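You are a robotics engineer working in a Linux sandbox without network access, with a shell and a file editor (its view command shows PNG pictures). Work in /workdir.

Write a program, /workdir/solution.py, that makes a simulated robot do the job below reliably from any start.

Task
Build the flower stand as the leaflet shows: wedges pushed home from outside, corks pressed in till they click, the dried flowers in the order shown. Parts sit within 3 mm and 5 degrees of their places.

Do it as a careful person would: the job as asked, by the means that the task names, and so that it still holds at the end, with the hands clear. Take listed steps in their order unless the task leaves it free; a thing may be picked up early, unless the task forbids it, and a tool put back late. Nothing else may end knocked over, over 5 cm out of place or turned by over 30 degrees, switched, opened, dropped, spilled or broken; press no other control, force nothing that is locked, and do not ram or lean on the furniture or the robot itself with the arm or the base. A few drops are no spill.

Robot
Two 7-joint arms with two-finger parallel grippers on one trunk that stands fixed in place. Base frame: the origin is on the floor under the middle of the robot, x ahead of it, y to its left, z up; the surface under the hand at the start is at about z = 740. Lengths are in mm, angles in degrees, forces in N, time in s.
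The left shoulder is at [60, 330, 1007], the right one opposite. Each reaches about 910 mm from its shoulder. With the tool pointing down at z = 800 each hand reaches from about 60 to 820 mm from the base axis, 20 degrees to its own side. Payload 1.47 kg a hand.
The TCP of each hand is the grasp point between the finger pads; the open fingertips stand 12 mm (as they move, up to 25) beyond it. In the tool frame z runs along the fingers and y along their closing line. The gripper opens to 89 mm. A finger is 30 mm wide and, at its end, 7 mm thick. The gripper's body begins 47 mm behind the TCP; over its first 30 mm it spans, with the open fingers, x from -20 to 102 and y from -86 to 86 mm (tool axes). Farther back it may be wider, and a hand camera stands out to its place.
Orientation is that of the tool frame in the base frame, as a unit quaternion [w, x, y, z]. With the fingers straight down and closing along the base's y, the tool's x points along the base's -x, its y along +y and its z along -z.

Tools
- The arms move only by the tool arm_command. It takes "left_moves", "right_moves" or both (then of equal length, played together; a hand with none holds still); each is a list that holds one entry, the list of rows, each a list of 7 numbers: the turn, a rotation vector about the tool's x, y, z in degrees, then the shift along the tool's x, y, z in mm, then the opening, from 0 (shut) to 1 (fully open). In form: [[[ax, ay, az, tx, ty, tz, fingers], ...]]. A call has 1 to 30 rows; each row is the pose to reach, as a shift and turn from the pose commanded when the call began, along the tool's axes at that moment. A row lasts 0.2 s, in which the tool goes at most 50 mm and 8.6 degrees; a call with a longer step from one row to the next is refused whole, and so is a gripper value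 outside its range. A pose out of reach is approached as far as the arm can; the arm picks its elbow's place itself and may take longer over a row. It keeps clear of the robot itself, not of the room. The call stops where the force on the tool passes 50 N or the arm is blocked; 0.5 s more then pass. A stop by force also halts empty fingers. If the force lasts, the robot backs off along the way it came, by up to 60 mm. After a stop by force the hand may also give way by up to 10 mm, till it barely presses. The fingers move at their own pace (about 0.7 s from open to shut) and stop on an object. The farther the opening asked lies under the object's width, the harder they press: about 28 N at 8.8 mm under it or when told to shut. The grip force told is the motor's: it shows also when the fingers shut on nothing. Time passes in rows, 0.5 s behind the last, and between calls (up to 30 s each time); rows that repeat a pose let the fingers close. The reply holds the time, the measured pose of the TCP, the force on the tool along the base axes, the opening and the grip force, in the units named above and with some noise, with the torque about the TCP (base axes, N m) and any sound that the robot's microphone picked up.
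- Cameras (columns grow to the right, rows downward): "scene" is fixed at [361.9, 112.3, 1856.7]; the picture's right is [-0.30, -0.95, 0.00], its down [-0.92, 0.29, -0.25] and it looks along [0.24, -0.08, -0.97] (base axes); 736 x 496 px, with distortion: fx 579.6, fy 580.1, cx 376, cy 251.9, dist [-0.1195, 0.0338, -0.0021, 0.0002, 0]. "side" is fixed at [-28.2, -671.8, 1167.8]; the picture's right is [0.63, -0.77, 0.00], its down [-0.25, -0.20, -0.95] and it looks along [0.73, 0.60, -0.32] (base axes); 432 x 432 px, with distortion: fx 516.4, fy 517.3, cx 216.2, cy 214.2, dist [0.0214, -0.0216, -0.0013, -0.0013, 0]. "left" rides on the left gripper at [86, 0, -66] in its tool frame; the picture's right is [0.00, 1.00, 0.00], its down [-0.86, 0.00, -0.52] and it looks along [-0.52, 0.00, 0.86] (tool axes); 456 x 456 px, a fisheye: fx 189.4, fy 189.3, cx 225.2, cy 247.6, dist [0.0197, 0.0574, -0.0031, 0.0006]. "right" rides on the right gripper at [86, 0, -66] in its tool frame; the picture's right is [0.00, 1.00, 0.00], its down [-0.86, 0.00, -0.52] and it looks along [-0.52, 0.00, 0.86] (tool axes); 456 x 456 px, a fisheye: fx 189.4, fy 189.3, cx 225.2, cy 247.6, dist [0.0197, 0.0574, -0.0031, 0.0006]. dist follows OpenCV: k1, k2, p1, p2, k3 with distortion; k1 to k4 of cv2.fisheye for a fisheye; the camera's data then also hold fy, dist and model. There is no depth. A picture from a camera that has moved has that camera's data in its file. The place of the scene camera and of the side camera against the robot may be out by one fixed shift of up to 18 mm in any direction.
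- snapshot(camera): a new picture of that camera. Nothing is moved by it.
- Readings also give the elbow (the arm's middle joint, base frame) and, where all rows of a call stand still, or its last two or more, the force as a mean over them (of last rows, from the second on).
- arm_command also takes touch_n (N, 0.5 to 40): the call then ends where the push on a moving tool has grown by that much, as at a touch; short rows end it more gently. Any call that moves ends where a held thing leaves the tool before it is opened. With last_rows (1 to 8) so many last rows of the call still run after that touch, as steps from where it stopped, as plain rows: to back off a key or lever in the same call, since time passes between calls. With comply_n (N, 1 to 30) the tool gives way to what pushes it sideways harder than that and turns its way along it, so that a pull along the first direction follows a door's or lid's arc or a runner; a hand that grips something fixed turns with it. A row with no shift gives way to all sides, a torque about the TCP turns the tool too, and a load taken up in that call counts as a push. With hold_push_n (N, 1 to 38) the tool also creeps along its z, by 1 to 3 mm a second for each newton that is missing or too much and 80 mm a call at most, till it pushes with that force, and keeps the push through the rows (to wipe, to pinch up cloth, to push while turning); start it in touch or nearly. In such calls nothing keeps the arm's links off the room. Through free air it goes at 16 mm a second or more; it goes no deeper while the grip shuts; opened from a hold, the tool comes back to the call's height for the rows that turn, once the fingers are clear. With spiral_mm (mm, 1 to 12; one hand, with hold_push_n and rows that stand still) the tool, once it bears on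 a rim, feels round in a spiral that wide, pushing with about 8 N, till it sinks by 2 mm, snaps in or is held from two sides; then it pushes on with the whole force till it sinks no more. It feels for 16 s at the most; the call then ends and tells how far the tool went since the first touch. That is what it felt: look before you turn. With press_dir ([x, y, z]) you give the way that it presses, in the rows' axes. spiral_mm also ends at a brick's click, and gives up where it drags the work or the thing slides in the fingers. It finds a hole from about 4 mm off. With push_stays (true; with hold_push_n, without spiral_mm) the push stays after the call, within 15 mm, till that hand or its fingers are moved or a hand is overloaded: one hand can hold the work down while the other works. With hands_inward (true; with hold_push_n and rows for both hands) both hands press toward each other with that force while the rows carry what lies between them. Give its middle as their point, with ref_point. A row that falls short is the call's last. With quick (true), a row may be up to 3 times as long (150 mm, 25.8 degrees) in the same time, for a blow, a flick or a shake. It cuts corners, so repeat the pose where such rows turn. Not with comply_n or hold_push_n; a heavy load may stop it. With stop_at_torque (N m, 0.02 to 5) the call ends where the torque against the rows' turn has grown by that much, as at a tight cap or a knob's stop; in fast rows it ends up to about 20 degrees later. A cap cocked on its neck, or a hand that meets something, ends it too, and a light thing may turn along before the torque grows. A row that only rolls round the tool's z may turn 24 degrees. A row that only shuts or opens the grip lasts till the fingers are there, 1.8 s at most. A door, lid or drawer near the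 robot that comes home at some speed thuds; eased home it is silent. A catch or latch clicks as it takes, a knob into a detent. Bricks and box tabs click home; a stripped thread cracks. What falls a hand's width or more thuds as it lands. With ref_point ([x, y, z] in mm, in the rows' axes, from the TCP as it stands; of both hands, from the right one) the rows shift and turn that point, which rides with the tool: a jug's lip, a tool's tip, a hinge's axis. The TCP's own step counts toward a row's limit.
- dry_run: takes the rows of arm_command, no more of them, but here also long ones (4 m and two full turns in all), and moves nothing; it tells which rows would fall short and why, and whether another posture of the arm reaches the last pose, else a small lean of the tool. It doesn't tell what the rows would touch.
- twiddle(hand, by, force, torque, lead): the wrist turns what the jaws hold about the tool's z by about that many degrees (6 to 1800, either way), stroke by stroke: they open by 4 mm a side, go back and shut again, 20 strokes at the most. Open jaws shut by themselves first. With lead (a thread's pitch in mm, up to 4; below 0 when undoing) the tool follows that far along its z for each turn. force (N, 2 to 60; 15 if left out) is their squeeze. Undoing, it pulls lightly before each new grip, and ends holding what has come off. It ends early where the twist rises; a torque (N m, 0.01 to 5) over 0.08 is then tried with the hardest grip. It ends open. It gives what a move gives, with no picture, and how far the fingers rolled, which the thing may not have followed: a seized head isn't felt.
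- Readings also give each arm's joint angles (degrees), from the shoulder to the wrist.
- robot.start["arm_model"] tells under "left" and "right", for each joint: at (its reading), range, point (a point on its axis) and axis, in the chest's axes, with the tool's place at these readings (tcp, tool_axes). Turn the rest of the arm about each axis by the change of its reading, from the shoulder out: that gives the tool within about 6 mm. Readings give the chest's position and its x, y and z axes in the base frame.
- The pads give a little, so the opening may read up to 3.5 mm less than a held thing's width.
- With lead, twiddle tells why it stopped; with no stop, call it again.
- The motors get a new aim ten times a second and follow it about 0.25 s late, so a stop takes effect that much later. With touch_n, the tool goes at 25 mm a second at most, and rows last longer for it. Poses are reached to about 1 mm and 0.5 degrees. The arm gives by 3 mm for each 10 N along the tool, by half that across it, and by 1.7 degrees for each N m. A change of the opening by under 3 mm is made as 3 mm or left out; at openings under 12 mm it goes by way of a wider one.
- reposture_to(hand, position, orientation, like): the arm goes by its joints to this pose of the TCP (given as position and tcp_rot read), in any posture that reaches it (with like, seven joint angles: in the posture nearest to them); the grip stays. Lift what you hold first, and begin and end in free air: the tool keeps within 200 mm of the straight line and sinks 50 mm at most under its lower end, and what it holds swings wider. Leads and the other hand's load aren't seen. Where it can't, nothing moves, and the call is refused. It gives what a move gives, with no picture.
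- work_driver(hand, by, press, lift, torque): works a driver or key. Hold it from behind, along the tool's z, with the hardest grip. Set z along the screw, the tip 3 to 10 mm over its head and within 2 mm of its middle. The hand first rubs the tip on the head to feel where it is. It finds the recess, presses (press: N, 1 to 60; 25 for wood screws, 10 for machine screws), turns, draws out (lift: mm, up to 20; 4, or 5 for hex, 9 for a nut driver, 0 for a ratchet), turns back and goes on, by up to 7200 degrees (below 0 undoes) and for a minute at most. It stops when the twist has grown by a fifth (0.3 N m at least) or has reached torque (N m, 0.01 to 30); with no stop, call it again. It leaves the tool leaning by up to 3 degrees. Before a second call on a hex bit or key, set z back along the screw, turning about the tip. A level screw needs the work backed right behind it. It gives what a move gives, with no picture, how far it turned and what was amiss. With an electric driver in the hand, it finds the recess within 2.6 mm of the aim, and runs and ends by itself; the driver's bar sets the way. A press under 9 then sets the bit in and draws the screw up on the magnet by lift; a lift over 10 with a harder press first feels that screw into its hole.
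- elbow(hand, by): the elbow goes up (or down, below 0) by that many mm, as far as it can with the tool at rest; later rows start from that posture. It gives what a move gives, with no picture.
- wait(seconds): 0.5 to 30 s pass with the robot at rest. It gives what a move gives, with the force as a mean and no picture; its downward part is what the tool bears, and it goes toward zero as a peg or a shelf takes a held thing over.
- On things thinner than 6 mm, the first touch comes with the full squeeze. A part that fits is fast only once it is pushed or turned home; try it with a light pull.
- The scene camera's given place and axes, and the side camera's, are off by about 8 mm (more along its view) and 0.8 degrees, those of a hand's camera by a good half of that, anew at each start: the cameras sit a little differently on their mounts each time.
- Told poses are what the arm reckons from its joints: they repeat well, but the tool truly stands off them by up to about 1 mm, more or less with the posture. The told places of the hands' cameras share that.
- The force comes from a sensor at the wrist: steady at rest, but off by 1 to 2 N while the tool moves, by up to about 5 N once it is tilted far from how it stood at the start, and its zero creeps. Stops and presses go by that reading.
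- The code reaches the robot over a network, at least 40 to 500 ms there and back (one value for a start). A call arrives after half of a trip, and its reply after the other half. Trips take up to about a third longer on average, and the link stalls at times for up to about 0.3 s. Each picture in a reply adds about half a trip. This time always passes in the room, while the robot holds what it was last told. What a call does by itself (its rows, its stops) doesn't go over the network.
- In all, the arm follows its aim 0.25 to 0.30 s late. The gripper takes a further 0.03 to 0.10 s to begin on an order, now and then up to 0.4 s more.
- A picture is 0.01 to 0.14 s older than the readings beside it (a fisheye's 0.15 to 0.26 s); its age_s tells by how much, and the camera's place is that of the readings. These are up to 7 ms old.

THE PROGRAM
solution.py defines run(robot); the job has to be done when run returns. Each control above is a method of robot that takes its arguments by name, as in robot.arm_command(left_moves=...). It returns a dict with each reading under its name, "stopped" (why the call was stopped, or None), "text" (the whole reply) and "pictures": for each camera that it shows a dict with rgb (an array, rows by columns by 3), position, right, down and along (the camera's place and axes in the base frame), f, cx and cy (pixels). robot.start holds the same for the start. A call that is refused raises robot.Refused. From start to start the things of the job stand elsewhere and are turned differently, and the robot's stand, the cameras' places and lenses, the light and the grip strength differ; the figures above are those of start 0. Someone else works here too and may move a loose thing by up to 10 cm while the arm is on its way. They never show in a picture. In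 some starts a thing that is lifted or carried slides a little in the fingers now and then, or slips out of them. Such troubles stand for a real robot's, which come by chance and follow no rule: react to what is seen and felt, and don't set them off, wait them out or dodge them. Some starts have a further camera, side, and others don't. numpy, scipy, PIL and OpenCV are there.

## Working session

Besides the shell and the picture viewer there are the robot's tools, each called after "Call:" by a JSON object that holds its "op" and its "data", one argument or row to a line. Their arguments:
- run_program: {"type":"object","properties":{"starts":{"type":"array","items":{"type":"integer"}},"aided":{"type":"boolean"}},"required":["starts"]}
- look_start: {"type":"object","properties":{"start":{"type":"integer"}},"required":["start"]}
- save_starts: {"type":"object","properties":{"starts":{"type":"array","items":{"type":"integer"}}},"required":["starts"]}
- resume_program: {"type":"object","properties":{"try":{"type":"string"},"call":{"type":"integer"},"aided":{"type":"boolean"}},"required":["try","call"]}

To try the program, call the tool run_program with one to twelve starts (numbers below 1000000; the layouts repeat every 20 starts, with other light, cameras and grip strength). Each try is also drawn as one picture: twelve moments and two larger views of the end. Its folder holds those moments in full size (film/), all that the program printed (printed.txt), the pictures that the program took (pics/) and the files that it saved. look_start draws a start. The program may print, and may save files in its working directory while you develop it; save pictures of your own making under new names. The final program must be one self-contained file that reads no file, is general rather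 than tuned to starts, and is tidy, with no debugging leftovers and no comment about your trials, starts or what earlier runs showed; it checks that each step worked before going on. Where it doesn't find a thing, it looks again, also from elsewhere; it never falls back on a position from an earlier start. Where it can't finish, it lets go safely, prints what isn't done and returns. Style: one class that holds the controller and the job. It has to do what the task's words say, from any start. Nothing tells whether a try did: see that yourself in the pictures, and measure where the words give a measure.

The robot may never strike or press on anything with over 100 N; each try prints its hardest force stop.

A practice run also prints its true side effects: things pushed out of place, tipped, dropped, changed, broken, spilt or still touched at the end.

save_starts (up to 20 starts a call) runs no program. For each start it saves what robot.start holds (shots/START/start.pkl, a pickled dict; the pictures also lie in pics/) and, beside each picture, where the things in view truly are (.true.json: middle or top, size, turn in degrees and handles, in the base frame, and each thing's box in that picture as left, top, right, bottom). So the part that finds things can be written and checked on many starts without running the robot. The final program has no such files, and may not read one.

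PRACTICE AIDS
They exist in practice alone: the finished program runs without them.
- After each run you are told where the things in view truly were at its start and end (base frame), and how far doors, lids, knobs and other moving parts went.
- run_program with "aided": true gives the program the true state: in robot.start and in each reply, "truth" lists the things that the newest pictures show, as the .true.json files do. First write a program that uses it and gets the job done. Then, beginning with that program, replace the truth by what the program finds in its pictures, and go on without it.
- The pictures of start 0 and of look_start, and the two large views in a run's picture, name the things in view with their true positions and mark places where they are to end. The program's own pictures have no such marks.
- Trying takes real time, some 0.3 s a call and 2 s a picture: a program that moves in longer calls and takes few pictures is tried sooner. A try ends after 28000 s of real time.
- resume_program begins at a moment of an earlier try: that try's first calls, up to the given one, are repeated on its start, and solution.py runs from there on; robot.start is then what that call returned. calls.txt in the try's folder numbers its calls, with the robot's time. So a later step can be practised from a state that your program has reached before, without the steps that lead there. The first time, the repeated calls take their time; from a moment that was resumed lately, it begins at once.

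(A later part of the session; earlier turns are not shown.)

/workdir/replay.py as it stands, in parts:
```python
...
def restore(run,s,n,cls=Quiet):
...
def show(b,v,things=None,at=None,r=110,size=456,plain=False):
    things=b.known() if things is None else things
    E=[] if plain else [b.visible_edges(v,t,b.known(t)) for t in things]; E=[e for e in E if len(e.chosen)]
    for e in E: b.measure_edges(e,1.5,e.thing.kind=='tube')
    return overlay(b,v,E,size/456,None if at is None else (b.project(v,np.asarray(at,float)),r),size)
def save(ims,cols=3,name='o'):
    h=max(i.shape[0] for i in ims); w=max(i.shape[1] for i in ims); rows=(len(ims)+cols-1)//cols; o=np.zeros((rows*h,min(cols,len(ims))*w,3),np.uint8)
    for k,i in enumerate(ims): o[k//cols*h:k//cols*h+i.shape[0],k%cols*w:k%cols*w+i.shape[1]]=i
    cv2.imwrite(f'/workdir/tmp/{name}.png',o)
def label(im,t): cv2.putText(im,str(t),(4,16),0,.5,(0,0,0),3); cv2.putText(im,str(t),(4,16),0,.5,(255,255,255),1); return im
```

```bash
cd /workdir; cat src/60_job.py src/80_dbg.py src/90_run.py src/91_dbgrun.py
```

```text
    # ------------------------------------------------------------ taking and putting

    def close_on(self, hand, grasp, goal):
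        """Goes from the stand-off to a grasp and shuts the fingers; returns whether they hold that width."""
        if self.feel(hand, 3, goal @ shift(z=-40), goal) < 2.5 or self.feel(hand, 4, goal) < 2.5:
            self.grip(hand, 0)
            if grasp.least < self.width(hand) < grasp.width + 3:
                return True
        self.let_go(hand, grasp.opening)
        return False

    def let_go(self, hand, opening):
        self.load, self.openings[hand], tool = None, opening, self.tool(hand)
        self.go(hand, tool, tool, tool @ shift(z=-STAND_OFF), pace=16)

    def pick(self, move):
        thing, hand, grasp = move.thing, move.hand, move.grasp
        thing.pose, self.openings[hand] = move.pose, grasp.opening
        self.confirm(thing, self.look_from(hand, thing.pose @ grasp.pose @ shift(z=-STAND_OFF)))
        goal = thing.pose @ grasp.pose
        if not self.close_on(hand, grasp, goal):
            thing.misses += 1
            self.lose(thing)
            raise RuntimeError(f'the fingers missed the {thing.kind}')
        taken = grasp.pose @ pose((inverse(goal) @ self.tool(hand))[:3, 3] * (1, 0, 1))
        self.load = Record(thing=thing, hand=hand, grasp=Record(**{**vars(grasp), 'pose': taken}), taken=taken)
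        thing.home, thing.misses = False, 0
        self.go(hand, moved(self.tool(hand), 45 * Z), pace=12)

    def park(self, move):
        """Puts the load down on the table, to be taken in another way."""
        thing, hand, grasp = self.load.thing, self.load.hand, self.load.grasp
        goal = move.place @ grasp.pose
        self.travel(hand, moved(goal, 25 * Z))
        self.feel(hand, 3, moved(goal, -5 * Z))
        self.let_go(hand, grasp.opening)
        self.lose(thing)

    def aim(self, move, short, aside=0.0):
        """The tool's pose with the load so far short of its seat."""
        return self.seat_pose(move.thing.kind, move.seat, short) @ shift(y=aside) @ move.symmetry @ self.load.grasp.pose

    def line_up(self, move):
        """Looks and corrects till the load hangs before its seat."""
        hand, start = move.hand, norm(STEPS[move.thing.kind].entry)
        for _ in range(4):
            self.sight([self.look(hand), *self.second_view(move)])
            if apart(self.tool(hand), self.aim(move, start)) < 2.5:
                return
            if apart(self.tool(hand), self.aim(move, start)) > 12:
                raise RuntimeError('the stand or the load has moved')
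            self.go(hand, self.aim(move, start))

    def second_view(self, move):
        """The hand that holds a flower hides its foot, so the other hand looks at that if it can."""
        if move.thing.kind not in FLOWERS:
            return []
        hand, gripper = other_hand(move.hand), Record(pose=self.tool(move.hand), shape=gripper_shape(3))
        try:
            _, (tool,) = self.vantages([hand], carry(move.thing.pose, 15 * Z), 1, (20, 40, 55), (80, 115, 160, 210, 260), [gripper])
        except RuntimeError:
            return []
        view = self.look_from(hand, tool)
        return [view]

    def lower_in(self, move):
        """Lowers the load into its seat; returns whether it went in.

        Where it stays on the rim, it is lined up anew and feels round. A flower, which can swing between the
        fingers, is tried nearer and farther instead.
        """
        hand, short, start = move.hand, move.grasp.short, norm(STEPS[move.thing.kind].entry)
        flower = move.thing.kind in FLOWERS
        for attempt, farther in enumerate((0, 5, -5, 10, -10) if flower else (0, 0, 0)):
            self.line_up(move)
            aside = farther * unit(self.tool(hand)[:3, 2] * (1, 1, 0))
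            goal = moved(self.aim(move, short - (0 if short else 3)), aside)
            left = self.feel(hand, 3 if flower else 5, moved(self.aim(move, start), aside), goal)
            if left > 6 and not flower:
                left = self.feel(hand, 7, goal)
            if left > 7.5 and attempt and not flower:
                self.push_down(hand, 7, spiral_mm=3)
                self.go(hand, moved(self.tool(hand), 3.5 * Z))
                left = self.tool(hand)[2, 3] - goal[2, 3]
            self.log('lowered', move.thing.kind, 'left %.1f' % left)  #DBG
            if left < 7.5:
                return True
            self.go(hand, moved(self.tool(hand), (start - short - left) * Z + 3 * Z), pace=15)
        return False

    def slide_in(self, move):
        """Slides a wedge into its post; returns whether it went in.

        The stand yields before a wedge that misses, so it is the camera that tells.
        """
        hand, wedge = move.hand, move.thing
        for aside in (0, 0.7, -0.7, 1.4, -1.4):
            self.line_up(move)
            self.feel(hand, 4, self.aim(move, 28, aside), self.aim(move, 17, aside))
            way = self.seat_pose('wedge', move.seat)[:3, 0]
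            self.sight([self.look(hand)], moved(self.plinth.pose, -7 * way))
            out = (wedge.pose - self.seat_pose('wedge', move.seat))[:3, 3] @ way
            self.log('wedge out %.1f' % out, aside)  #DBG
            if out < 21:
                self.feel(hand, 4, moved(self.tool(hand), (move.grasp.short - out) * (way + Z / 16)))
                return True
            self.go(hand, moved(self.tool(hand), (28 - out) * way), pace=10)
        return False

    def seat(self, move):
        """Puts the load in its seat, lets go of it and makes sure that it stays there."""
        thing, hand = move.thing, move.hand
        self.travel(hand, self.aim(move, norm(STEPS[thing.kind].entry)))
        if not (self.slide_in if thing.kind == 'wedge' else self.lower_in)(move):
            self.load.grasp.short = None
            raise RuntimeError(f'the {thing.kind} does not go in')
        self.load, thing.seat, opening = None, move.seat, move.grasp.opening
        if thing.kind in FLOWERS:
            *steps, opening = np.linspace(12, 2 * thing.shape.corners[:, 0].max() + 5, 4)
            for step in steps:
                self.grip(hand, step)
        self.let_go(hand, opening)
        self.check_seated([thing], [self.look(hand)])

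    # ------------------------------------------------------------ the steps

    def drag(self, post):
        """Slides the plinth, by a post that stands in it, to where both hands can work on it."""
        plan = self.plan_drag(post)
        if plan:
            hand, grasp, way = plan
            grip, self.openings[hand] = STEPS['post'].seats[post.seat] @ grasp.pose, grasp.opening
            self.log('drag', hand, way[0][:2, 3].round(), round(heading(way[0][:, 0])), way[-1][:2, 3].round(), round(heading(way[-1][:, 0])))  #DBG
            self.rest(other_hand(hand))
            self.sight([self.look_from(hand, self.plinth.pose @ grip @ shift(z=-STAND_OFF))])
            if apart(self.plinth.pose, way[0]) > 5:
                raise RuntimeError('the stand has moved')
            if not self.close_on(hand, grasp, self.plinth.pose @ grip):
                self.lose(post)
                raise RuntimeError('the fingers missed the post')
            start = self.tool(hand)
            self.go(hand, *[moved(place @ grip, (start - place @ grip)[2, 3] * Z) for place in way[1:]], pace=25)
            for thing in self.stand():
                thing.pose = self.tool(hand) @ inverse(start) @ thing.pose
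            self.let_go(hand, grasp.opening)
            self.check_seated([post], [self.look(hand)])
        post.home = True

    def work_on(self, thing, options, *left_out):
        """Brings a hand over a seated part; returns it with its grasp and the pose at which it does its work."""
        symmetries = thing.shape.symmetries
        hand, grasp, k = self.best_hold(self.seat_pose(thing.kind, thing.seat) @ symmetries, options,
                                        self.relief(self.known(thing, *left_out)))
        self.openings[hand], grip = grasp.opening, symmetries[k] @ grasp.pose
        goal = self.seat_pose(thing.kind, thing.seat) @ grip
        self.check_seated([thing], [self.look_from(hand, goal @ shift(z=-40))])
        if apart(goal, self.seat_pose(thing.kind, thing.seat) @ grip) > 12:
            raise RuntimeError('the stand has moved')
        return hand, grasp, self.seat_pose(thing.kind, thing.seat) @ grip

    def pinch(self, wedge):
        """Pushes a wedge home, with one finger on its head and the other behind the post."""
        hand, grasp, goal = self.work_on(wedge, PINCHES, self.holder('wedge', wedge.seat))
        if self.feel(hand, 4, goal @ shift(z=-25), goal) < 2.5:
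            self.grip(hand, 0)
        width = self.width(hand)
        self.let_go(hand, grasp.opening)
        self.log('pinched', width)  #DBG
        if width < 27:
            self.lose(wedge)
        if not 27 <= width < 31.5:
            raise RuntimeError('the wedge is not home')
        wedge.home = True
        self.check_seated([wedge], [self.look(hand)])

    def press(self, cork):
        """Presses a cork in, ever harder, till it clicks. The arm bends outward under the push, and aims against that."""
        hand, _, goal = self.work_on(cork, PRESSES)
        self.clicked, last = False, 0
        if self.feel(hand, 3, moved(goal, 15 * Z), moved(goal, -4 * Z)) < 8:
            inward = unit((self.shoulder(hand) - goal[:3, 3]) * (1, 1, 0))
            for force in (16, 27, 38):
                if not self.clicked:
                    self.push_down(hand, force, 0.15 * (force - last) * inward)
                    last = force
            if not self.clicked:
                self.go(hand, moved(self.tool(hand), -4 * Z), moved(self.tool(hand), -4 * Z), pace=1)
        self.go(hand, moved(self.tool(hand), 0.5 * last * Z), moved(self.tool(hand), (30 + 0.5 * last) * Z), pace=10)
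        self.log('pressed', last, self.clicked)  #DBG
        if not self.clicked:
            raise RuntimeError('the cork did not click')
        cork.home = True

    def fetch(self, things):
        """Brings one of these parts to a seat, or a stage nearer to it, or out of the way."""
        if any(map(self.doubt, things)):
            return
        for parks in (0, 250):
            move = min((self.plan(thing, parks) for thing in things), key=lambda move: move.cost + 8 * move.pose[2, 2])
            if move.cost < DETOUR + 4:
                break
        if not self.load and (move.cost > 3 * DETOUR or move.thing.misses > 1):
            other = min(map(self.way_out, things), key=lambda move: move.cost)
            move = other if other.cost < np.inf else move
            if self.doubt(move.thing):
                return
        self.log('PLAN', move.thing.kind, move.hand, 'seat', move.seat, 'cost %.1f' % move.cost, 'grasp', [g is move.grasp for g in GRASPS[move.thing.kind] + [move.grasp]].index(True), 'loose' * (move.grasp.least == 2), self.middle(move.thing).round(), 'park %s' % move.place[:3, 3].round() if move.seat is None else '')  #DBG
        if move.cost == np.inf:
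            for thing in things:
                thing.clear = False
            raise RuntimeError(f'no way was found to move the {move.thing.kind}')
        if not self.load:
            self.pick(move)
        (self.park if move.seat is None else self.seat)(move)

    def doubt(self, thing):
        """Has a thing looked at closely, with its like beside it, unless it is upright and not tiny; tells if so."""
        plain = thing.kind != 'wedge' and thing.pose[2, 2] > 0.99 and (thing.level or thing.kind in FLOWERS)
        if self.load or thing.clear or plain:
            return False
        place = self.middle(thing)
        for other in self.known(*self.stand()):
            if other.kind == thing.kind and norm(self.middle(other) - place) < 40:
                self.lose(other)
        return True

    def clutter(self):
        """The loose parts that lie on the plinth or lean on it."""
        return [thing for thing in self.known(*self.stand()) if thing.kind in STEPS
                and (np.abs(carry(inverse(self.plinth.pose) @ thing.pose, thing.shape.cloud)[:, :2]) < (120, 48)).all(1).any()]

    def open_step(self):
        """The kind of part that the leaflet asks for next, and the seated part of it that isn't yet home."""
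        for kind in STEPS:
            loose = [thing for thing in self.of_kind(kind) if thing.seat is not None and not thing.home
                     and kind in ('post', 'wedge', 'cork')]
            if loose or self.free_seats(kind):
                return kind, (loose or [None])[0]
        return None, None

    def next_step(self):
        """Does what is next to do; returns whether the stand is done."""
        lost = [thing for thing in self.things if thing.pose is None and thing.last is not None]
        kind, loose = self.open_step()
        due = [thing for thing in self.known(*self.stand()) if thing.kind == kind]
        if self.load:
            self.fetch([self.load.thing])
        elif lost:
            self.inspect(lost[0].last)
        elif self.plinth.pose is None or kind and not (loose or due):
            self.survey()
        elif self.clutter():
            self.fetch(self.clutter())
        elif loose:
            {'post': self.drag, 'wedge': self.pinch, 'cork': self.press}[kind](loose)
        elif kind:
            self.fetch(due)
        else:
            hand, tools = self.vantages(HANDS, carry(self.plinth.pose, (0, -15, 90)), 2, (25, 45), (115, 160, 210))
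            self.check_seated(self.stand()[1:], [self.look_from(hand, tool) for tool in tools])
            return True
        return False

    def withdraw(self):
        """Puts down what a hand still holds, and takes both hands clear."""
        for hand in HANDS * 2:
            try:
                if self.load:
                    move = self.plan(self.load.thing, 250)
                    self.park(move) if move.cost < np.inf else self.set_down()
                self.rest(hand)
            except (RuntimeError, self.robot.Refused) as trouble:
                print('While withdrawing:', trouble)

    def set_down(self):
        hand = self.load.hand
        self.feel(hand, 3, moved(self.tool(hand), (TABLE - self.tool(hand)[2, 3]) * Z))
        self.let_go(hand, self.load.grasp.opening)

    def build(self):
        done, trouble = False, 'too many steps'
        for _ in range(250):
            try:
                done = self.next_step()
            except (RuntimeError, self.robot.Refused) as setback:
                self.setbacks, trouble = self.setbacks + 1, setback
                self.log('SETBACK', setback)  #DBG
            except LookupError as missing:
                self.setbacks, trouble = np.inf, missing
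            if done or self.setbacks > 25:
                break
        self.setbacks, self.giving_up = 0, True
        self.withdraw()
        if done:
            print('The flower stand is built.')
        else:
            left = [kind for kind in STEPS if self.free_seats(kind) or kind == self.open_step()[0]]
            print(f'Not done: {", ".join(left) or "the last check"} ({trouble}).')

    def log(self, *words):
        if not hasattr(self, 'file'):
            self.file = open('log.txt', 'w')
        print('%6.1f' % self.state['time'], *words, file=self.file, flush=True)

    def after_call(self, control, arguments):
        s = self.state
        self.calls = getattr(self, 'calls', 0) + 1
        hand = arguments.get('hand') or [k for k in arguments if k.endswith('_moves')][0][:-6]
        rows = arguments.get(hand + '_moves', [[]])[0]
        extra = {k: v for k, v in arguments.items() if k in ('touch_n', 'hold_push_n', 'spiral_mm')}
        tool = self.tool(hand)
        self.log('   #%d' % self.calls, hand[0], 'rows%d' % len(rows) if rows else 'repost', *['%s=%s' % kv for kv in extra.items()], np.round(tool[:3, 3], 1), 'lean %.0f' % np.degrees(np.arccos(np.clip(-tool[2, 2], -1, 1))), 'J', np.round(self.joints(hand)).astype(int), 'F', s[hand + '_wrist_force'], 'w', self.width(hand), (s['stopped'] or '')[:110], s.get('heard') or '')

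    def look(self, hand):
        reply = self.robot.snapshot(camera=hand)
        self.calls = getattr(self, 'calls', 0) + 1
        view = self.take_view(hand, reply['pictures'][hand])
        view.call, view.width = self.calls, self.width(hand)
        tr = reply.get('truth') or []
        tr = tr['things'] if isinstance(tr, dict) and 'things' in tr else tr
        if isinstance(tr, dict):
            tr = [t for v in tr.values() for t in (v['things'] if isinstance(v, dict) else v)]
        view.truth = tr
        self.log('   #%d' % self.calls, 'look', hand)
        return view

    def keep(self, tag, views, **more):
        import pickle
        if not hasattr(self, 'kept'):
            self.kept, self.count = open('kept.pkl', 'wb'), 0
        self.count += 1
        self.truth = [t for view in views for t in getattr(view, 'truth', [])]
        strip = lambda t: {k: v for k, v in vars(t).items() if k != 'shape'}
        index = lambda thing: [thing is t for t in self.things].index(True)
        if 'thing' in more:
            more['thing'] = index(more['thing'])
        pickle.dump(dict(tag=tag, n=self.count, more=more, things=[strip(t) for t in self.things], mounts=self.mounts, whites=self.whites,
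                         state={k: v for k, v in self.state.items() if k not in ('pictures', 'truth')}, openings=self.openings,
                         load=self.load and dict(thing=index(self.load.thing), hand=self.load.hand, taken=self.load.taken, grasp=vars(self.load.grasp)),
                         views=[dict(hand=v.hand, call=getattr(v, 'call', 0), tool=v.gripper.pose, width=getattr(v, 'width', 89), truth=getattr(v, 'truth', []),
                                     lens={k: x for k, x in v.lens.items() if k != 'rgb'}) for v in views]), self.kept)
        self.kept.flush()
        self.log('  keep', self.count, tag)

    def report(self, tag, things):
        names = {'plinth': 'stand plinth', 'post': 'stepped post', 'tube': 'glass tube', 'sign': 'slate sign', **{f: f + ' stem' for f in FLOWERS}}
        words = []
        for thing in things:
            if thing.pose is None:
                words.append(thing.kind + ' LOST')
                continue
            corners = thing.shape.corners
            centre, tilt = carry(thing.pose, (corners.min(0) + corners.max(0)) / 2), np.degrees(np.arccos(np.clip(thing.pose[2, 2], -1, 1)))
            word = '%s (%.1f %.1f %.1f) y%.0f t%.0f%s' % (thing.kind, *centre, heading(thing.pose[:, 0]), tilt, 'L' if thing.level else '')
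            true = [t for t in self.truth if t['name'] == names.get(thing.kind, thing.kind)]
            if true:
                t = min(true, key=lambda t: norm(centre - t['centre']))
                n = 360 / len(thing.shape.symmetries)
                word += ' ERR[%.1f %.1f %.1f y%.0f t%.0f]' % (*(centre - t['centre']), (heading(thing.pose[:, 0]) - t['yaw'] + n / 2) % n - n / 2 if n > 20 and tilt < 45 else 0, tilt - t['tilt'])
            words.append(word)
        self.log(' ', tag, ' | '.join(words))


def run(robot):
    StandBuilder(robot).build()


LIMIT = 950


def run(robot):
    import traceback, time
    builder = StandBuilder(robot)
    step = builder.next_step
    def limited():
        if builder.state['time'] > LIMIT or builder.setbacks > 8:
            raise LookupError('debug time limit')
        return step()
    builder.next_step = limited
    try:
        builder.build()
    except Exception:
        builder.log(traceback.format_exc())
        print('CRASH', traceback.format_exc()[-300:])
    builder.log('END cpu %.0f' % time.process_time())
    print('t', builder.state['time'], 'setbacks', open('log.txt').read().count('SETBACK'))
```

```bash
cd /workdir; cat lg.py replay.py; cat tmp/ed.py
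```

```text
#!/usr/bin/env python3
"""lg.py run start t0 t1 [nocalls]"""
import sys,re,glob
run,s,t0,t1=sys.argv[1:5]; q='q' in sys.argv[5:]; J='j' in sys.argv[5:]
f=glob.glob(f'/workdir/runs/{int(run):03d}_*{s}/log.txt') if run!='m' else [f'/workdir/tmp/mock{s}/log.txt']
f=[x for x in f if re.search(r'(start|mock)%s/'%s,x)][0]
last=None;keep=''
for l in open(f):
    try: t=float(l.split()[0])
    except Exception: print(l.rstrip()); continue
    if not float(t0)<=t<=float(t1): continue
    l=re.sub(r'\s+',' ',l.strip()); l=l.replace('[ ','[').replace(' ]',']')
    b=l.split(' ',1)[1]
    if b.startswith('keep'): keep='k'+b.split()[1]+' '; continue
    if b.startswith('laid out') and 'fill -' in b: continue
    if b.startswith('#'):
        if q: continue
        if ' look ' in b: b=b.replace(' look ','L')[:-3 if 'left' in b else -4]; print(b,end=' '); continue
        b=re.sub(r'stopped in row (\d+) \(\w+ hand\): the force on the tool changed.*',r'TOUCH\1',b)
        if not J: b=re.sub(r' J \[[^\]]*\]','',b)
        m=re.search(r' F \[([^\]]*)\]',b)
        if m and max(abs(float(x)) for x in m.group(1).split(','))<1.5: b=b.replace(m.group(0),'')
        b=b.replace('touch_n=','t').replace('rows','r').replace('lean ','l')
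    else:
        b=re.sub(r' \w+ 0\.00/0\b','',b)
        b=keep+b; keep=''
    print(('%.0f '%t if t!=last else ' ')+b[:int(__import__('os').environ.get('W',230))]); last=t
"""rebuilds the builder's state at a kept moment of a real run"""
import sys,os,pickle,glob,re,types,json,copy,functools
os.environ['OMP_NUM_THREADS']=os.environ['OPENBLAS_NUM_THREADS']='1'
sys.path.insert(0,'/workdir')
import numpy as np,cv2,build
cv2.setNumThreads(1)
np.set_printoptions(suppress=True,linewidth=200,precision=2)
S=types.ModuleType('S'); src=build.build(); open('/workdir/tmp/sol.py','w').write(src); exec(compile(src,'/workdir/tmp/sol.py','exec'),S.__dict__)
globals().update({k:v for k,v in vars(S).items() if not k.startswith('_')})
from cam import tile,grid
from dev import overlay
NAMES={'plinth': 'stand plinth', 'post': 'stepped post', 'tube': 'glass tube', 'sign': 'slate sign', **{f: f + ' stem' for f in FLOWERS}}
@functools.lru_cache(None)
def kept(run,s):
    d=f'/workdir/runs/{run:03d}_start{s}'; f=open(d+'/kept.pkl','rb'); K={}
    while True:
        try: k=pickle.load(f); K[k['n']]=k
        except Exception: break
    calls=[int(m) for m in re.findall(r'#(\d+) look',open(d+'/log.txt').read())]
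    pics=sorted([p for p in glob.glob(d+'/pics/*.png') if not os.path.basename(p).startswith('000')],key=lambda p:int(os.path.basename(p).split('_')[0]))
    return Record(dir=d,K=K,pics=dict(zip(calls,pics)),n=(len(calls),len(pics)))
def starts(run): return sorted(int(d.split('start')[1]) for d in glob.glob(f'/workdir/runs/{run:03d}_start*'))
@functools.lru_cache(None)
def start0(l): return pickle.load(open(f'/workdir/shots/{l}/start.pkl','rb'))
class Quiet(StandBuilder):
    verbose=False
    def log(s,*a):
        s.lines.append(' '.join(map(str,a)))
        if s.verbose: print(*a)
    def keep(s,tag,views,**k): s.truth=[t for v in views for t in v.truth]
def restore(run,s,n,cls=Quiet):
    R=kept(run,s); k=R.K[n]; b=cls(Record(start=start0(s%20))); b.lines=[]
    b.mounts,b.whites=dict(k['mounts']),dict(k['whites']); views=[]
    for v in k['views']:
        p=R.pics[v['call']] if v['call'] else f"{R.dir}/pics/000_{v['hand']}.png"; h=v['hand']
        b.state={h+'_position':v['tool'][:3,3],h+'_tcp_rot':np.roll(Rotation.from_matrix(v['tool'][:3,:3]).as_quat(),1),h+'_grip_width':v['width']}
        w=b.take_view(h,dict(v['lens'],rgb=cv2.imread(p)[...,::-1].copy())); w.truth=v['truth']; w.call=v['call']; views.append(w)
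    b.state=k['state']; b.openings=dict(k['openings'])
    for t,o in zip(b.things,k['things']): vars(t).update(copy.deepcopy(o))
    if k['load']:
        l=k['load']; b.load=Record(**{**l,'thing':b.things[l['thing']],'grasp':Record(**l['grasp'])})
    b.truth=[t for v in views for t in v.truth]
    return b,views,k
def centre(t): c=t.shape.corners; return carry(t.pose,(c.min(0)+c.max(0))/2)
def true_of(b,t):
    T=[x for x in b.truth if x['name']==NAMES.get(t.kind,t.kind)]
    return min(T,key=lambda x:norm(centre(t)-x['centre'])) if T else None
def show(b,v,things=None,at=None,r=110,size=456,plain=False):
    things=b.known() if things is None else things
    E=[] if plain else [b.visible_edges(v,t,b.known(t)) for t in things]; E=[e for e in E if len(e.chosen)]
    for e in E: b.measure_edges(e,1.5,e.thing.kind=='tube')
    return overlay(b,v,E,size/456,None if at is None else (b.project(v,np.asarray(at,float)),r),size)
def save(ims,cols=3,name='o'):
    h=max(i.shape[0] for i in ims); w=max(i.shape[1] for i in ims); rows=(len(ims)+cols-1)//cols; o=np.zeros((rows*h,min(cols,len(ims))*w,3),np.uint8)
    for k,i in enumerate(ims): o[k//cols*h:k//cols*h+i.shape[0],k%cols*w:k%cols*w+i.shape[1]]=i
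    cv2.imwrite(f'/workdir/tmp/{name}.png',o)
def label(im,t): cv2.putText(im,str(t),(4,16),0,.5,(0,0,0),3); cv2.putText(im,str(t),(4,16),0,.5,(255,255,255),1); return im
def sub(f,a,b,n=1):
    f=f if '.' in f else __import__('glob').glob('/workdir/src/%s_*.py'%f)[0]
    s=open(f).read(); assert s.count(a)>=1,(f,a); open(f,'w').write(s.replace(a,b) if n==0 else s.replace(a,b,n))
def cut(f,a,b,new):
    f=f if '.' in f else __import__('glob').glob('/workdir/src/%s_*.py'%f)[0]
    s=open(f).read(); i=s.index(a); j=s.index(b,i) if b else len(s); open(f,'w').write(s[:i]+new+s[j:])
```

```bash
cd /workdir; grep -n "SETBACK" runs/008_start*/log.txt | sed 's/runs\/008_start//; s/\/log.txt:[0-9]*://' | cut -c1-110
```

```text
120 414.1 SETBACK the tube is not in its seat
120 601.0 SETBACK the stand is not to be made out
120 608.3 SETBACK the stand is not to be made out
120 611.7 SETBACK the stand is not to be made out
120 615.1 SETBACK the stand is not to be made out
120 618.6 SETBACK the stand is not to be made out
120 622.2 SETBACK the stand or the load has moved
120 643.7 SETBACK the tube is not in its seat
120 666.1 SETBACK no way was found to move the cork
22 413.8 SETBACK the tube does not go in
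22 413.8 SETBACK no way was found to move the tube
22 413.8 SETBACK no way was found to move the tube
22 413.8 SETBACK no way was found to move the tube
22 413.8 SETBACK no way was found to move the tube
22 413.8 SETBACK no way was found to move the tube
22 413.8 SETBACK no way was found to move the tube
22 413.8 SETBACK no way was found to move the tube
22 413.8 SETBACK no way was found to move the tube
24  63.7 SETBACK the post slipped out of the fingers
24 446.3 SETBACK the wedge is not home
24 525.2 SETBACK the tube is not in its seat
24 595.5 SETBACK it found no way there; nothing moved
24 606.5 SETBACK the tube is not in its seat
24 781.9 SETBACK the fingers missed the tube
24 807.3 SETBACK the tube is not where it was
24 842.2 SETBACK the hand did not get there
24 847.1 SETBACK the hand did not get there
25 212.7 SETBACK the wedge slipped out of the fingers
25 250.3 SETBACK it found no way there; nothing moved
25 297.2 SETBACK the fingers missed the wedge
25 352.2 SETBACK the billy button is not where it was
25 461.1 SETBACK the wedge is not in its seat
26 308.0 SETBACK no way was found to move the globe amaranth
26 326.0 SETBACK no way was found to move the globe amaranth
26 587.1 SETBACK the tube does not go in
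26 587.1 SETBACK no way was found to move the tube
26 587.1 SETBACK no way was found to move the tube
26 587.1 SETBACK no way was found to move the tube
26 587.1 SETBACK no way was found to move the tube
26 587.1 SETBACK no way was found to move the tube
26 587.1 SETBACK no way was found to move the tube
28 541.5 SETBACK the tube does not go in
28 541.5 SETBACK no way was found to move the tube
28 541.5 SETBACK no way was found to move the tube
28 541.5 SETBACK no way was found to move the tube
28 541.5 SETBACK no way was found to move the tube
28 541.5 SETBACK no way was found to move the tube
28 541.5 SETBACK no way was found to move the tube
28 541.5 SETBACK no way was found to move the tube
28 541.5 SETBACK no way was found to move the tube
30 267.0 SETBACK the wedge is not in its seat
30 374.7 SETBACK the hand did not get there
30 390.2 SETBACK the hand did not get there
30 408.2 SETBACK the hand did not get there
30 426.6 SETBACK the hand did not get there
30 444.8 SETBACK the hand did not get there
30 463.0 SETBACK the hand did not get there
30 481.3 SETBACK the hand did not get there
31 347.0 SETBACK the tube is not where it was
31 381.7 SETBACK the fingers missed the tube
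31 504.6 SETBACK the tube does not go in
31 504.6 SETBACK no way was found to move the tube
31 504.6 SETBACK no way was found to move the tube
31 504.6 SETBACK no way was found to move the tube
31 504.6 SETBACK no way was found to move the tube
31 504.6 SETBACK no way was found to move the tube
31 504.6 SETBACK no way was found to move the tube
32 511.8 SETBACK the wedge is not home
32 540.2 SETBACK the fingers missed the wedge
32 660.7 SETBACK the wedge slipped out of the fingers
32 743.4 SETBACK the tube is not where it was
32 891.6 SETBACK the tube is not in its seat
32 921.8 SETBACK the tube is not where it was
33 209.5 SETBACK the pale rail does not go in
33 209.5 SETBACK no way was found to move the pale rail
33 209.5 SETBACK no way was found to move the pale rail
33 209.5 SETBACK no way was found to move the pale rail
33 209.5 SETBACK no way was found to move the pale rail
33 209.5 SETBACK no way was found to move the pale rail
33 209.5 SETBACK no way was found to move the pale rail
33 209.5 SETBACK no way was found to move the pale rail
33 209.5 SETBACK no way was found to move the pale rail
37 303.9 SETBACK the wedge is not in its seat
39 259.8 SETBACK the wedge is not home
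39 288.3 SETBACK the fingers missed the wedge
39 324.2 SETBACK the fingers missed the wedge
39 514.2 SETBACK the tube is not where it was
39 651.9 SETBACK the tube does not go in
39 651.9 SETBACK no way was found to move the tube
39 651.9 SETBACK no way was found to move the tube
39 651.9 SETBACK no way was found to move the tube
39 651.9 SETBACK no way was found to move the tube
```

```bash
cd /workdir; W=260 ./lg.py 8 33 120 215
```

```text
121 #50 l r18 [579.5 315.2 837.4] l15 w 60.5
#51Ll  k10 confirm dark rail edges 0.78 fill 0.53 moved 0.8
 confirm dark rail (600.8 313.9 761.1) y178 t0L ERR[-0.2 -0.1 0.1 y0 t0]
124 #52 l r13 t3 [594.8 314.7 778.3] l15 w 60.5
126 #53 l r1 [594.8 314.5 778.7] l15 w 48.0
128 #54 l r5 [594.7 314.6 823.6] l15 w 48.0
132 #55 l r19 [594.1 -39.2 885.9] l15 w 48.0
#56Ll  k11 slid 0.65 0.65 [0. -0.1 0.] [0. -0.1 -0.]
 sight 0.71 0.70 moved 0.3 plin 0.80/50 dark 0.65/135
 sight plinth (579.2 -52.2 751.0) y-65 t0L ERR[0.2 -0.2 0.0 y0 t0] | dark rail (596.9 -45.1 868.2) y116 t0L ERR[-0.1 -0.1 0.2 y-0 t0]
137 #57 l r18 t5 [593. -38.9 804.8] l15 F [0.3, -1.4, 2.3] w 48.0
 lowered dark rail left 3.1
140 #58 l r7 [586. -24.2 860.5] l15 w 59.5
#59Ll  k12 sight 0.68 0.67 moved 0.4 plin 0.81/126 dark 0.57/191 post 0.65/92 post 0.53/8
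 sight plinth (579.3 -52.0 751.3) y-65 t0L ERR[0.3 0.0 0.3 y0 t0] | post (551.1 49.7 800.3) y-65 t0L ERR[0.1 0.7 0.3 y0 t0]
 check dark 0.57/0.32
 PLAN pale rail left seat 0 cost 0.7 grasp 2 [598. 230. 761.]
144 #60 l r19 [598.4 229.1 836.5] l0 w 59.5
#61Ll  k13 confirm pale rail edges 0.88 fill 0.47 moved 0.6
 confirm pale rail (598.4 229.1 761.3) y-2 t0L ERR[0.4 0.1 0.3 y0 t0]
148 #62 l r12 t3 [598.1 230.3 777.3] l0 w 59.5
150 #63 l r1 [598. 230.2 777.3] l0 w 48.0
151 #64 l r5 [597.5 229.1 822.2] l0 w 48.0
156 #65 l r19 [595.7 -44.1 884.7] l0 w 48.0
#66Ll  k14 slid 0.64 0.32 [-1.9 3.4 0.4] [0. -4.9 -1.2]
 sight 0.69 0.68 moved 0.6 plin 0.76/51 pale 0.64/147
 sight plinth (578.9 -52.3 751.0) y-65 t0L ERR[-0.1 -0.3 0.0 y0 t0] | pale rail (596.1 -44.6 868.9) y-64 t0L ERR[0.1 -0.6 -0.1 y-0 t0]
158 #67 l r11 t5 [595.4 -43.2 875.3] l0 w 48.0 TOUCH6
159 #68 l r8 t7 [595.5 -43.8 875.2] l0 w 48.0 TOUCH3
 lowered pale rail left 37.4
160 #69 l r1 [595.1 -43.7 884.3] l0 w 48.0
#70Ll  k15 slid 0.63 0.66 [0.2 -0.3 0.5] [-0. 0.6 0.]
 sight 0.68 0.67 moved 0.1 plin 0.75/50 pale 0.63/145
 sight plinth (578.9 -52.4 751.0) y-65 t0L ERR[-0.1 -0.4 0.0 y0 t0] | pale rail (595.4 -44.2 868.3) y-65 t0L ERR[0.4 -0.2 0.3 y0 t0]
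163 #71 l r11 t5 [595.1 -44. 860.] l1 w 48.0 TOUCH8
165 #72 l r5 t7 [595.7 -45.3 860.1] l0 w 48.0 TOUCH3
182 #73 l r4 hold_push_n=7 spiral_mm=3 [595.4 -43.6 856.8] l0 F [1.3, -1.4, 6.4] w 48.0
183 #74 l r1 [595.3 -42.9 856.8] l1 F [2.7, -1.9, 2.5] w 48.0
 lowered pale rail left 18.8
184 #75 l r3 [593.6 -42.4 881.9] l0 w 48.0
#76Ll  k16 slid 0.11 0.63 [0.6 -0.7 2.4] [-0.1 -8.4 0.3]
 sight 0.19 0.27 0.24 SLID moved 2.9 plin 0.80/44 pale 0.63/155
 sight plinth (581.6 -51.5 751.0) y-71 t0L ERR[0.6 0.5 -0.0 y-4 t0] | pale rail (593.6 -42.2 868.4) y-68 t8L ERR[-0.4 -0.2 0.4 y-0 t-1]
186 #77 l r3 [599. -47.5 881.9] l8 w 48.0
#78Ll  k17 slid 0.63 0.63 [-0. 0. -0.] [-0. -0. 0.]
 sight 0.70 0.60 moved 2.2 plin 0.83/49 pale 0.63/155
 sight plinth (583.7 -50.7 751.0) y-71 t0L ERR[2.7 1.3 -0.0 y-4 t0] | pale rail (598.3 -45.4 868.5) y-71 t0L ERR[0.3 -0.4 0.5 y0 t0]
188 #79 l r11 t5 [602.1 -46.7 873.] l9 w 48.0 TOUCH6
190 #80 l r8 t7 [601.4 -46.6 865.8] l9 w 48.0 TOUCH4
207 #81 l r4 hold_push_n=7 spiral_mm=3 [603.1 -48.3 859.1] l9 F [1.2, 0.6, 5.3] w 48.0
208 #82 l r1 [602.7 -48.5 858.8] l9 F [-0.3, 1.3, 2.8] w 48.0
 lowered pale rail left 23.5
210 #83 l r3 [602. -48.2 880.6] l9 F [0.0, 0.0, -4.6] w 48.0
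 SETBACK the pale rail does not go in
 PLAN pale rail left seat 0 cost inf grasp 0 [601. -46. 867.]
 SETBACK no way was found to move the pale rail
 PLAN pale rail left seat 0 cost inf grasp 0 [601. -46. 867.]
 SETBACK no way was found to move the pale rail
 PLAN pale rail left seat 0 cost inf grasp 0 [601. -46. 867.]
 SETBACK no way was found to move the pale rail
 PLAN pale rail left seat 0 cost inf grasp 0 [601. -46. 867.]
 SETBACK no way was found to move the pale rail
 PLAN pale rail left seat 0 cost inf grasp 0 [601. -46. 867.]
 SETBACK no way was found to move the pale rail
 PLAN pale rail left seat 0 cost inf grasp 0 [601. -46. 867.]
 SETBACK no way was found to move the pale rail
 PLAN pale rail left seat 0 cost inf grasp 0 [601. -46. 867.]
 SETBACK no way was found to move the pale rail
 PLAN pale rail left seat 0 cost inf grasp 0 [601. -46. 867.]
 SETBACK no way was found to move the pale rail
```

```bash
cd /workdir; cat > tmp/a.py <<'E'
from replay import *
ims=[]
for n in (9,12,14,15,16,17):
    b,V,k=restore(8,33,n)
    print(n,k['tag'],[(t['name'][:9],np.round(t['centre'],1).tolist(),t['yaw'],t['tilt']) for t in V[0].truth if t['name'] in('stepped post','stand plinth','pale rail','dark rail')])
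    ims.append(label(show(b,V[0],plain=True),n))
save(ims,3)
E
./py tmp/a.py; W=260 ./lg.py 8 33 55 120 q
```

```text
9 sight [('stand pli', [579.0, -52.0, 751.0], -65.0, 0), ('stepped p', [551.0, 49.0, 800.0], 114.0, 0), ('stepped p', [640.0, -139.0, 800.0], 115.0, 0), ('dark rail', [601.0, 314.0, 761.0], -2.0, 0), ('pale rail', [598.0, 229.0, 761.0], -2.0, 0)]
12 sight [('stand pli', [579.0, -52.0, 751.0], -65.0, 0), ('stepped p', [551.0, 49.0, 800.0], 115.0, 0), ('stepped p', [640.0, -139.0, 800.0], 115.0, 0), ('dark rail', [596.0, -45.0, 787.0], -65.0, 0), ('pale rail', [598.0, 229.0, 761.0], -2.0, 0)]
14 sight [('stand pli', [579.0, -52.0, 751.0], -65.0, 0), ('stepped p', [551.0, 49.0, 800.0], 115.0, 0), ('stepped p', [640.0, -139.0, 800.0], 115.0, 0), ('dark rail', [596.0, -45.0, 787.0], -65.0, 0), ('pale rail', [596.0, -44.0, 869.0], -64.0, 0)]
15 sight [('stand pli', [579.0, -52.0, 751.0], -65.0, 0), ('stepped p', [551.0, 49.0, 800.0], 115.0, 0), ('stepped p', [640.0, -139.0, 800.0], 115.0, 0), ('dark rail', [596.0, -45.0, 787.0], -65.0, 0), ('pale rail', [595.0, -44.0, 868.0], -65.0, 0)]
16 sight [('stand pli', [581.0, -52.0, 751.0], -67.0, 0), ('stepped p', [556.0, 52.0, 800.0], 113.0, 2), ('stepped p', [638.0, -141.0, 800.0], 113.0, 0), ('dark rail', [597.0, -45.0, 787.0], -67.0, 0), ('pale rail', [594.0, -42.0, 868.0], -68.0, 9)]
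17 sight [('stand pli', [581.0, -52.0, 751.0], -67.0, 0), ('stepped p', [557.0, 51.0, 800.0], 113.0, 0), ('stepped p', [638.0, -141.0, 800.0], 113.0, 0), ('dark rail', [597.0, -45.0, 787.0], -67.0, 0), ('pale rail', [598.0, -45.0, 868.0], -71.0, 0)]
59 k2 confirm post edges 0.72 fill 0.82 moved 0.9
 confirm post (529.7 151.8 802.1) y88 t0L ERR[-1.3 0.8 -0.9 y0 t0]
69 k3 slid 0.42 0.20 [48.3 -40.8 26.] [-40.1 0.5 -0.9]
 sight 0.66 0.65 moved 0.8 plin 0.78/166 post 0.42/94
 sight plinth (642.0 -77.3 751.1) y51 t0L ERR[-0.0 0.7 0.1 y-1 t0] | post (565.0 -148.3 825.2) y52 t1L ERR[-1.0 0.7 0.2 y-0 t-0]
71 lowered post left 2.8
74 k4 sight 0.72 0.71 moved 0.6 plin 0.81/165 post 0.55/113
 sight plinth (642.5 -76.9 751.1) y51 t0L ERR[0.5 1.1 0.1 y0 t0] | post (563.4 -146.9 800.1) y51 t0L ERR[-0.6 0.1 0.1 y0 t0]
 check post 0.55/0.90
 drag left [642. -77.] 51 [573. -52.] -67
85 k5 sight 0.69 0.68 moved 1.0 plin 0.83/165 post 0.46/114
 sight plinth (642.1 -77.8 750.8) y51 t0L ERR[0.1 0.2 -0.2 y0 t0] | post (563.2 -147.7 799.8) y51 t0L ERR[-0.8 -0.7 -0.2 y0 t0]
99 k6 sight 0.42 0.72 moved 5.7 plin 0.85/164 post 0.53/115
 sight plinth (579.3 -52.0 751.1) y-65 t0L ERR[0.3 0.0 0.1 y0 t0] | post (550.9 49.7 800.1) y-65 t0L ERR[-0.1 0.7 0.1 y1 t0]
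 check post 0.53/0.91
 PLAN post left seat 1 cost 2.0 grasp 16 [703. 169. 802.]
101 k7 confirm post edges 0.45 fill 0.84 moved 0.4
 confirm post (703.0 168.4 802.0) y117 t0L ERR[-0.0 0.4 0.0 y0 t-1]
111 k8 slid 0.62 0.22 [6.8 -15. 3.5] [0.1 9.9 0.]
 sight 0.68 0.67 moved 0.7 plin 0.68/64 post 0.62/42
 sight plinth (579.4 -52.7 751.0) y-65 t0L ERR[0.4 -0.7 0.0 y0 t0] | post (641.0 -138.2 826.3) y116 t0L ERR[0.0 0.8 -0.7 y-0 t0]
113 lowered post left 2.4
116 k9 sight 0.63 0.62 moved 0.8 plin 0.75/63 post 0.41/45
 sight plinth (579.1 -52.0 751.1) y-65 t0L ERR[0.1 0.0 0.1 y0 t0] | post (550.9 49.7 800.1) y-65 t0L ERR[-0.1 0.7 0.1 y1 t0]
 check post 0.41/0.95
 PLAN dark rail left seat 0 cost 1.3 grasp 4 [601. 315. 761.]
```

View /workdir/tmp/o.png

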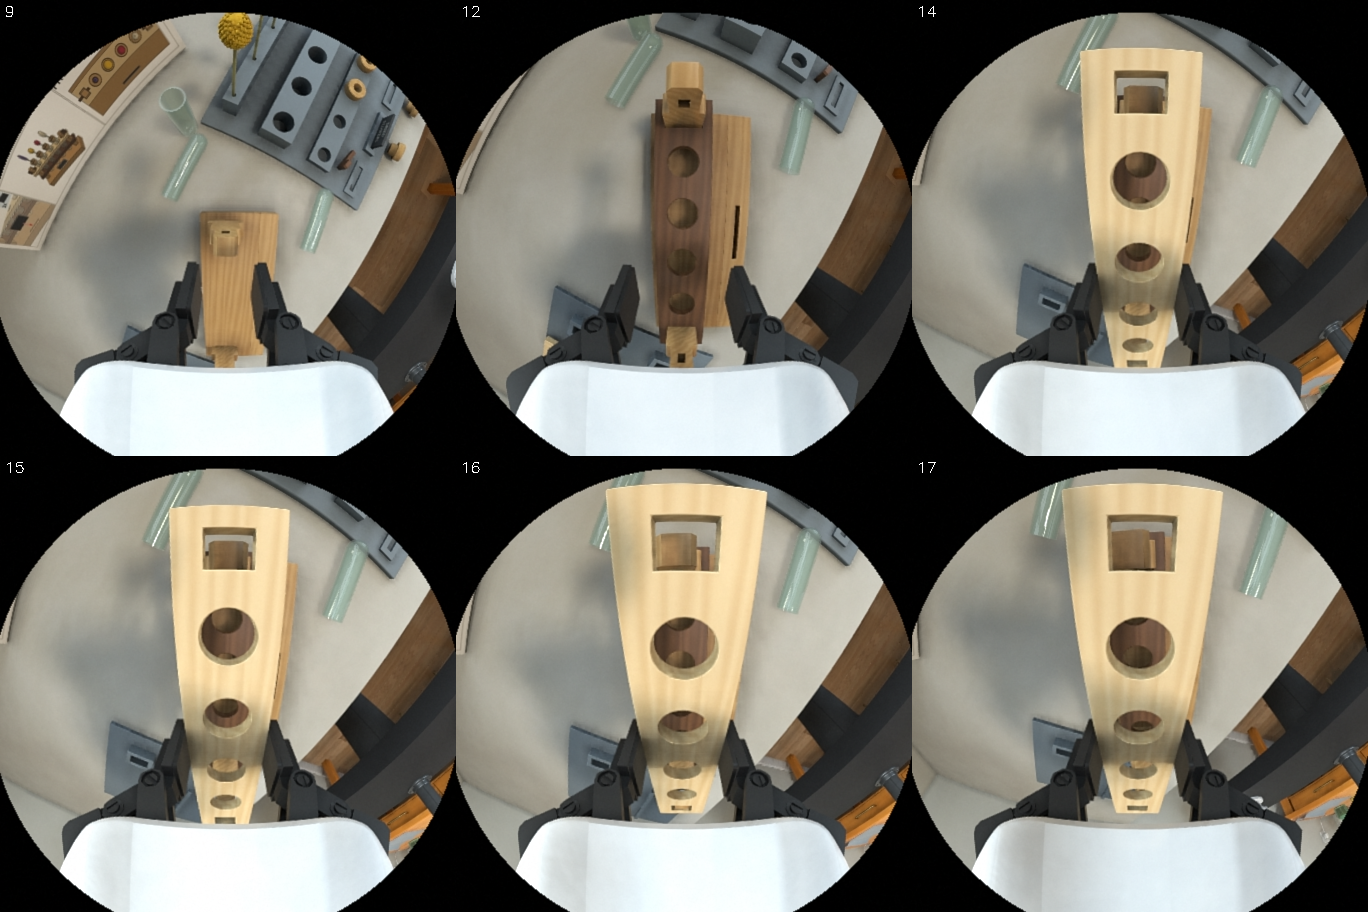

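```bash
cd /workdir; ls runs/008_start33 | head; sed -n 60,75p runs/008_start33/calls.txt | cut -c1-400; grep -h lowered runs/008_start*/log.txt | awk '{print $3,$4,$NF}' | sed 's/ left//' | sort | awk '{k=$1; if(NF==3)k=$1" "$2; a[k]=a[k]" "$NF} END{for(k in a)print k":"a[k]}'
```

```text
calls.txt
film
film.png
kept.pkl
log.txt
pics
printed.txt
solution.py
60 144.5 s arm_command
61 144.7 s snapshot
62 147.9 s arm_command
63 149.6 s arm_command
64 151.3 s arm_command
65 155.9 s arm_command
66 156.1 s snapshot
67 158.1 s arm_command
68 159.4 s arm_command
69 160.4 s arm_command
70 160.6 s snapshot
71 163.2 s arm_command
72 164.6 s arm_command
73 181.9 s arm_command
74 182.8 s arm_command
75 184.1 s arm_command
dark rail: 2.7 2.7 3.0 3.0 3.1 3.1 3.2 3.3 3.4 3.4 3.8 5.6 58.7 65.0
tube: 0.7 0.7 0.8 0.8 0.9 1.1 1.2 2.3 2.3 2.6 2.7 2.7 2.8 2.9 3.1 58.5 59.2 65.7 66.0 66.0 66.0 66.3 66.8 66.9 67.0 67.5 67.8 68.4 69.0 69.9 70.1 70.8
pale rail: 18.8 21.4 21.6 22.2 23.5 3.3 3.5 3.6 3.6 3.6 3.7 3.8 3.8 3.8 37.4 37.5 4.0 4.3
post: 18.1 18.4 18.4 18.5 18.7 18.8 18.8 19.0 19.2 19.2 19.3 19.5 2.1 2.3 2.3 2.3 2.4 2.5 2.5 2.5 2.6 2.6 2.7 2.8 2.8 2.9 3.1 3.1 3.1 3.1 3.2 4.8 5.3 5.5 5.7 5.8
```

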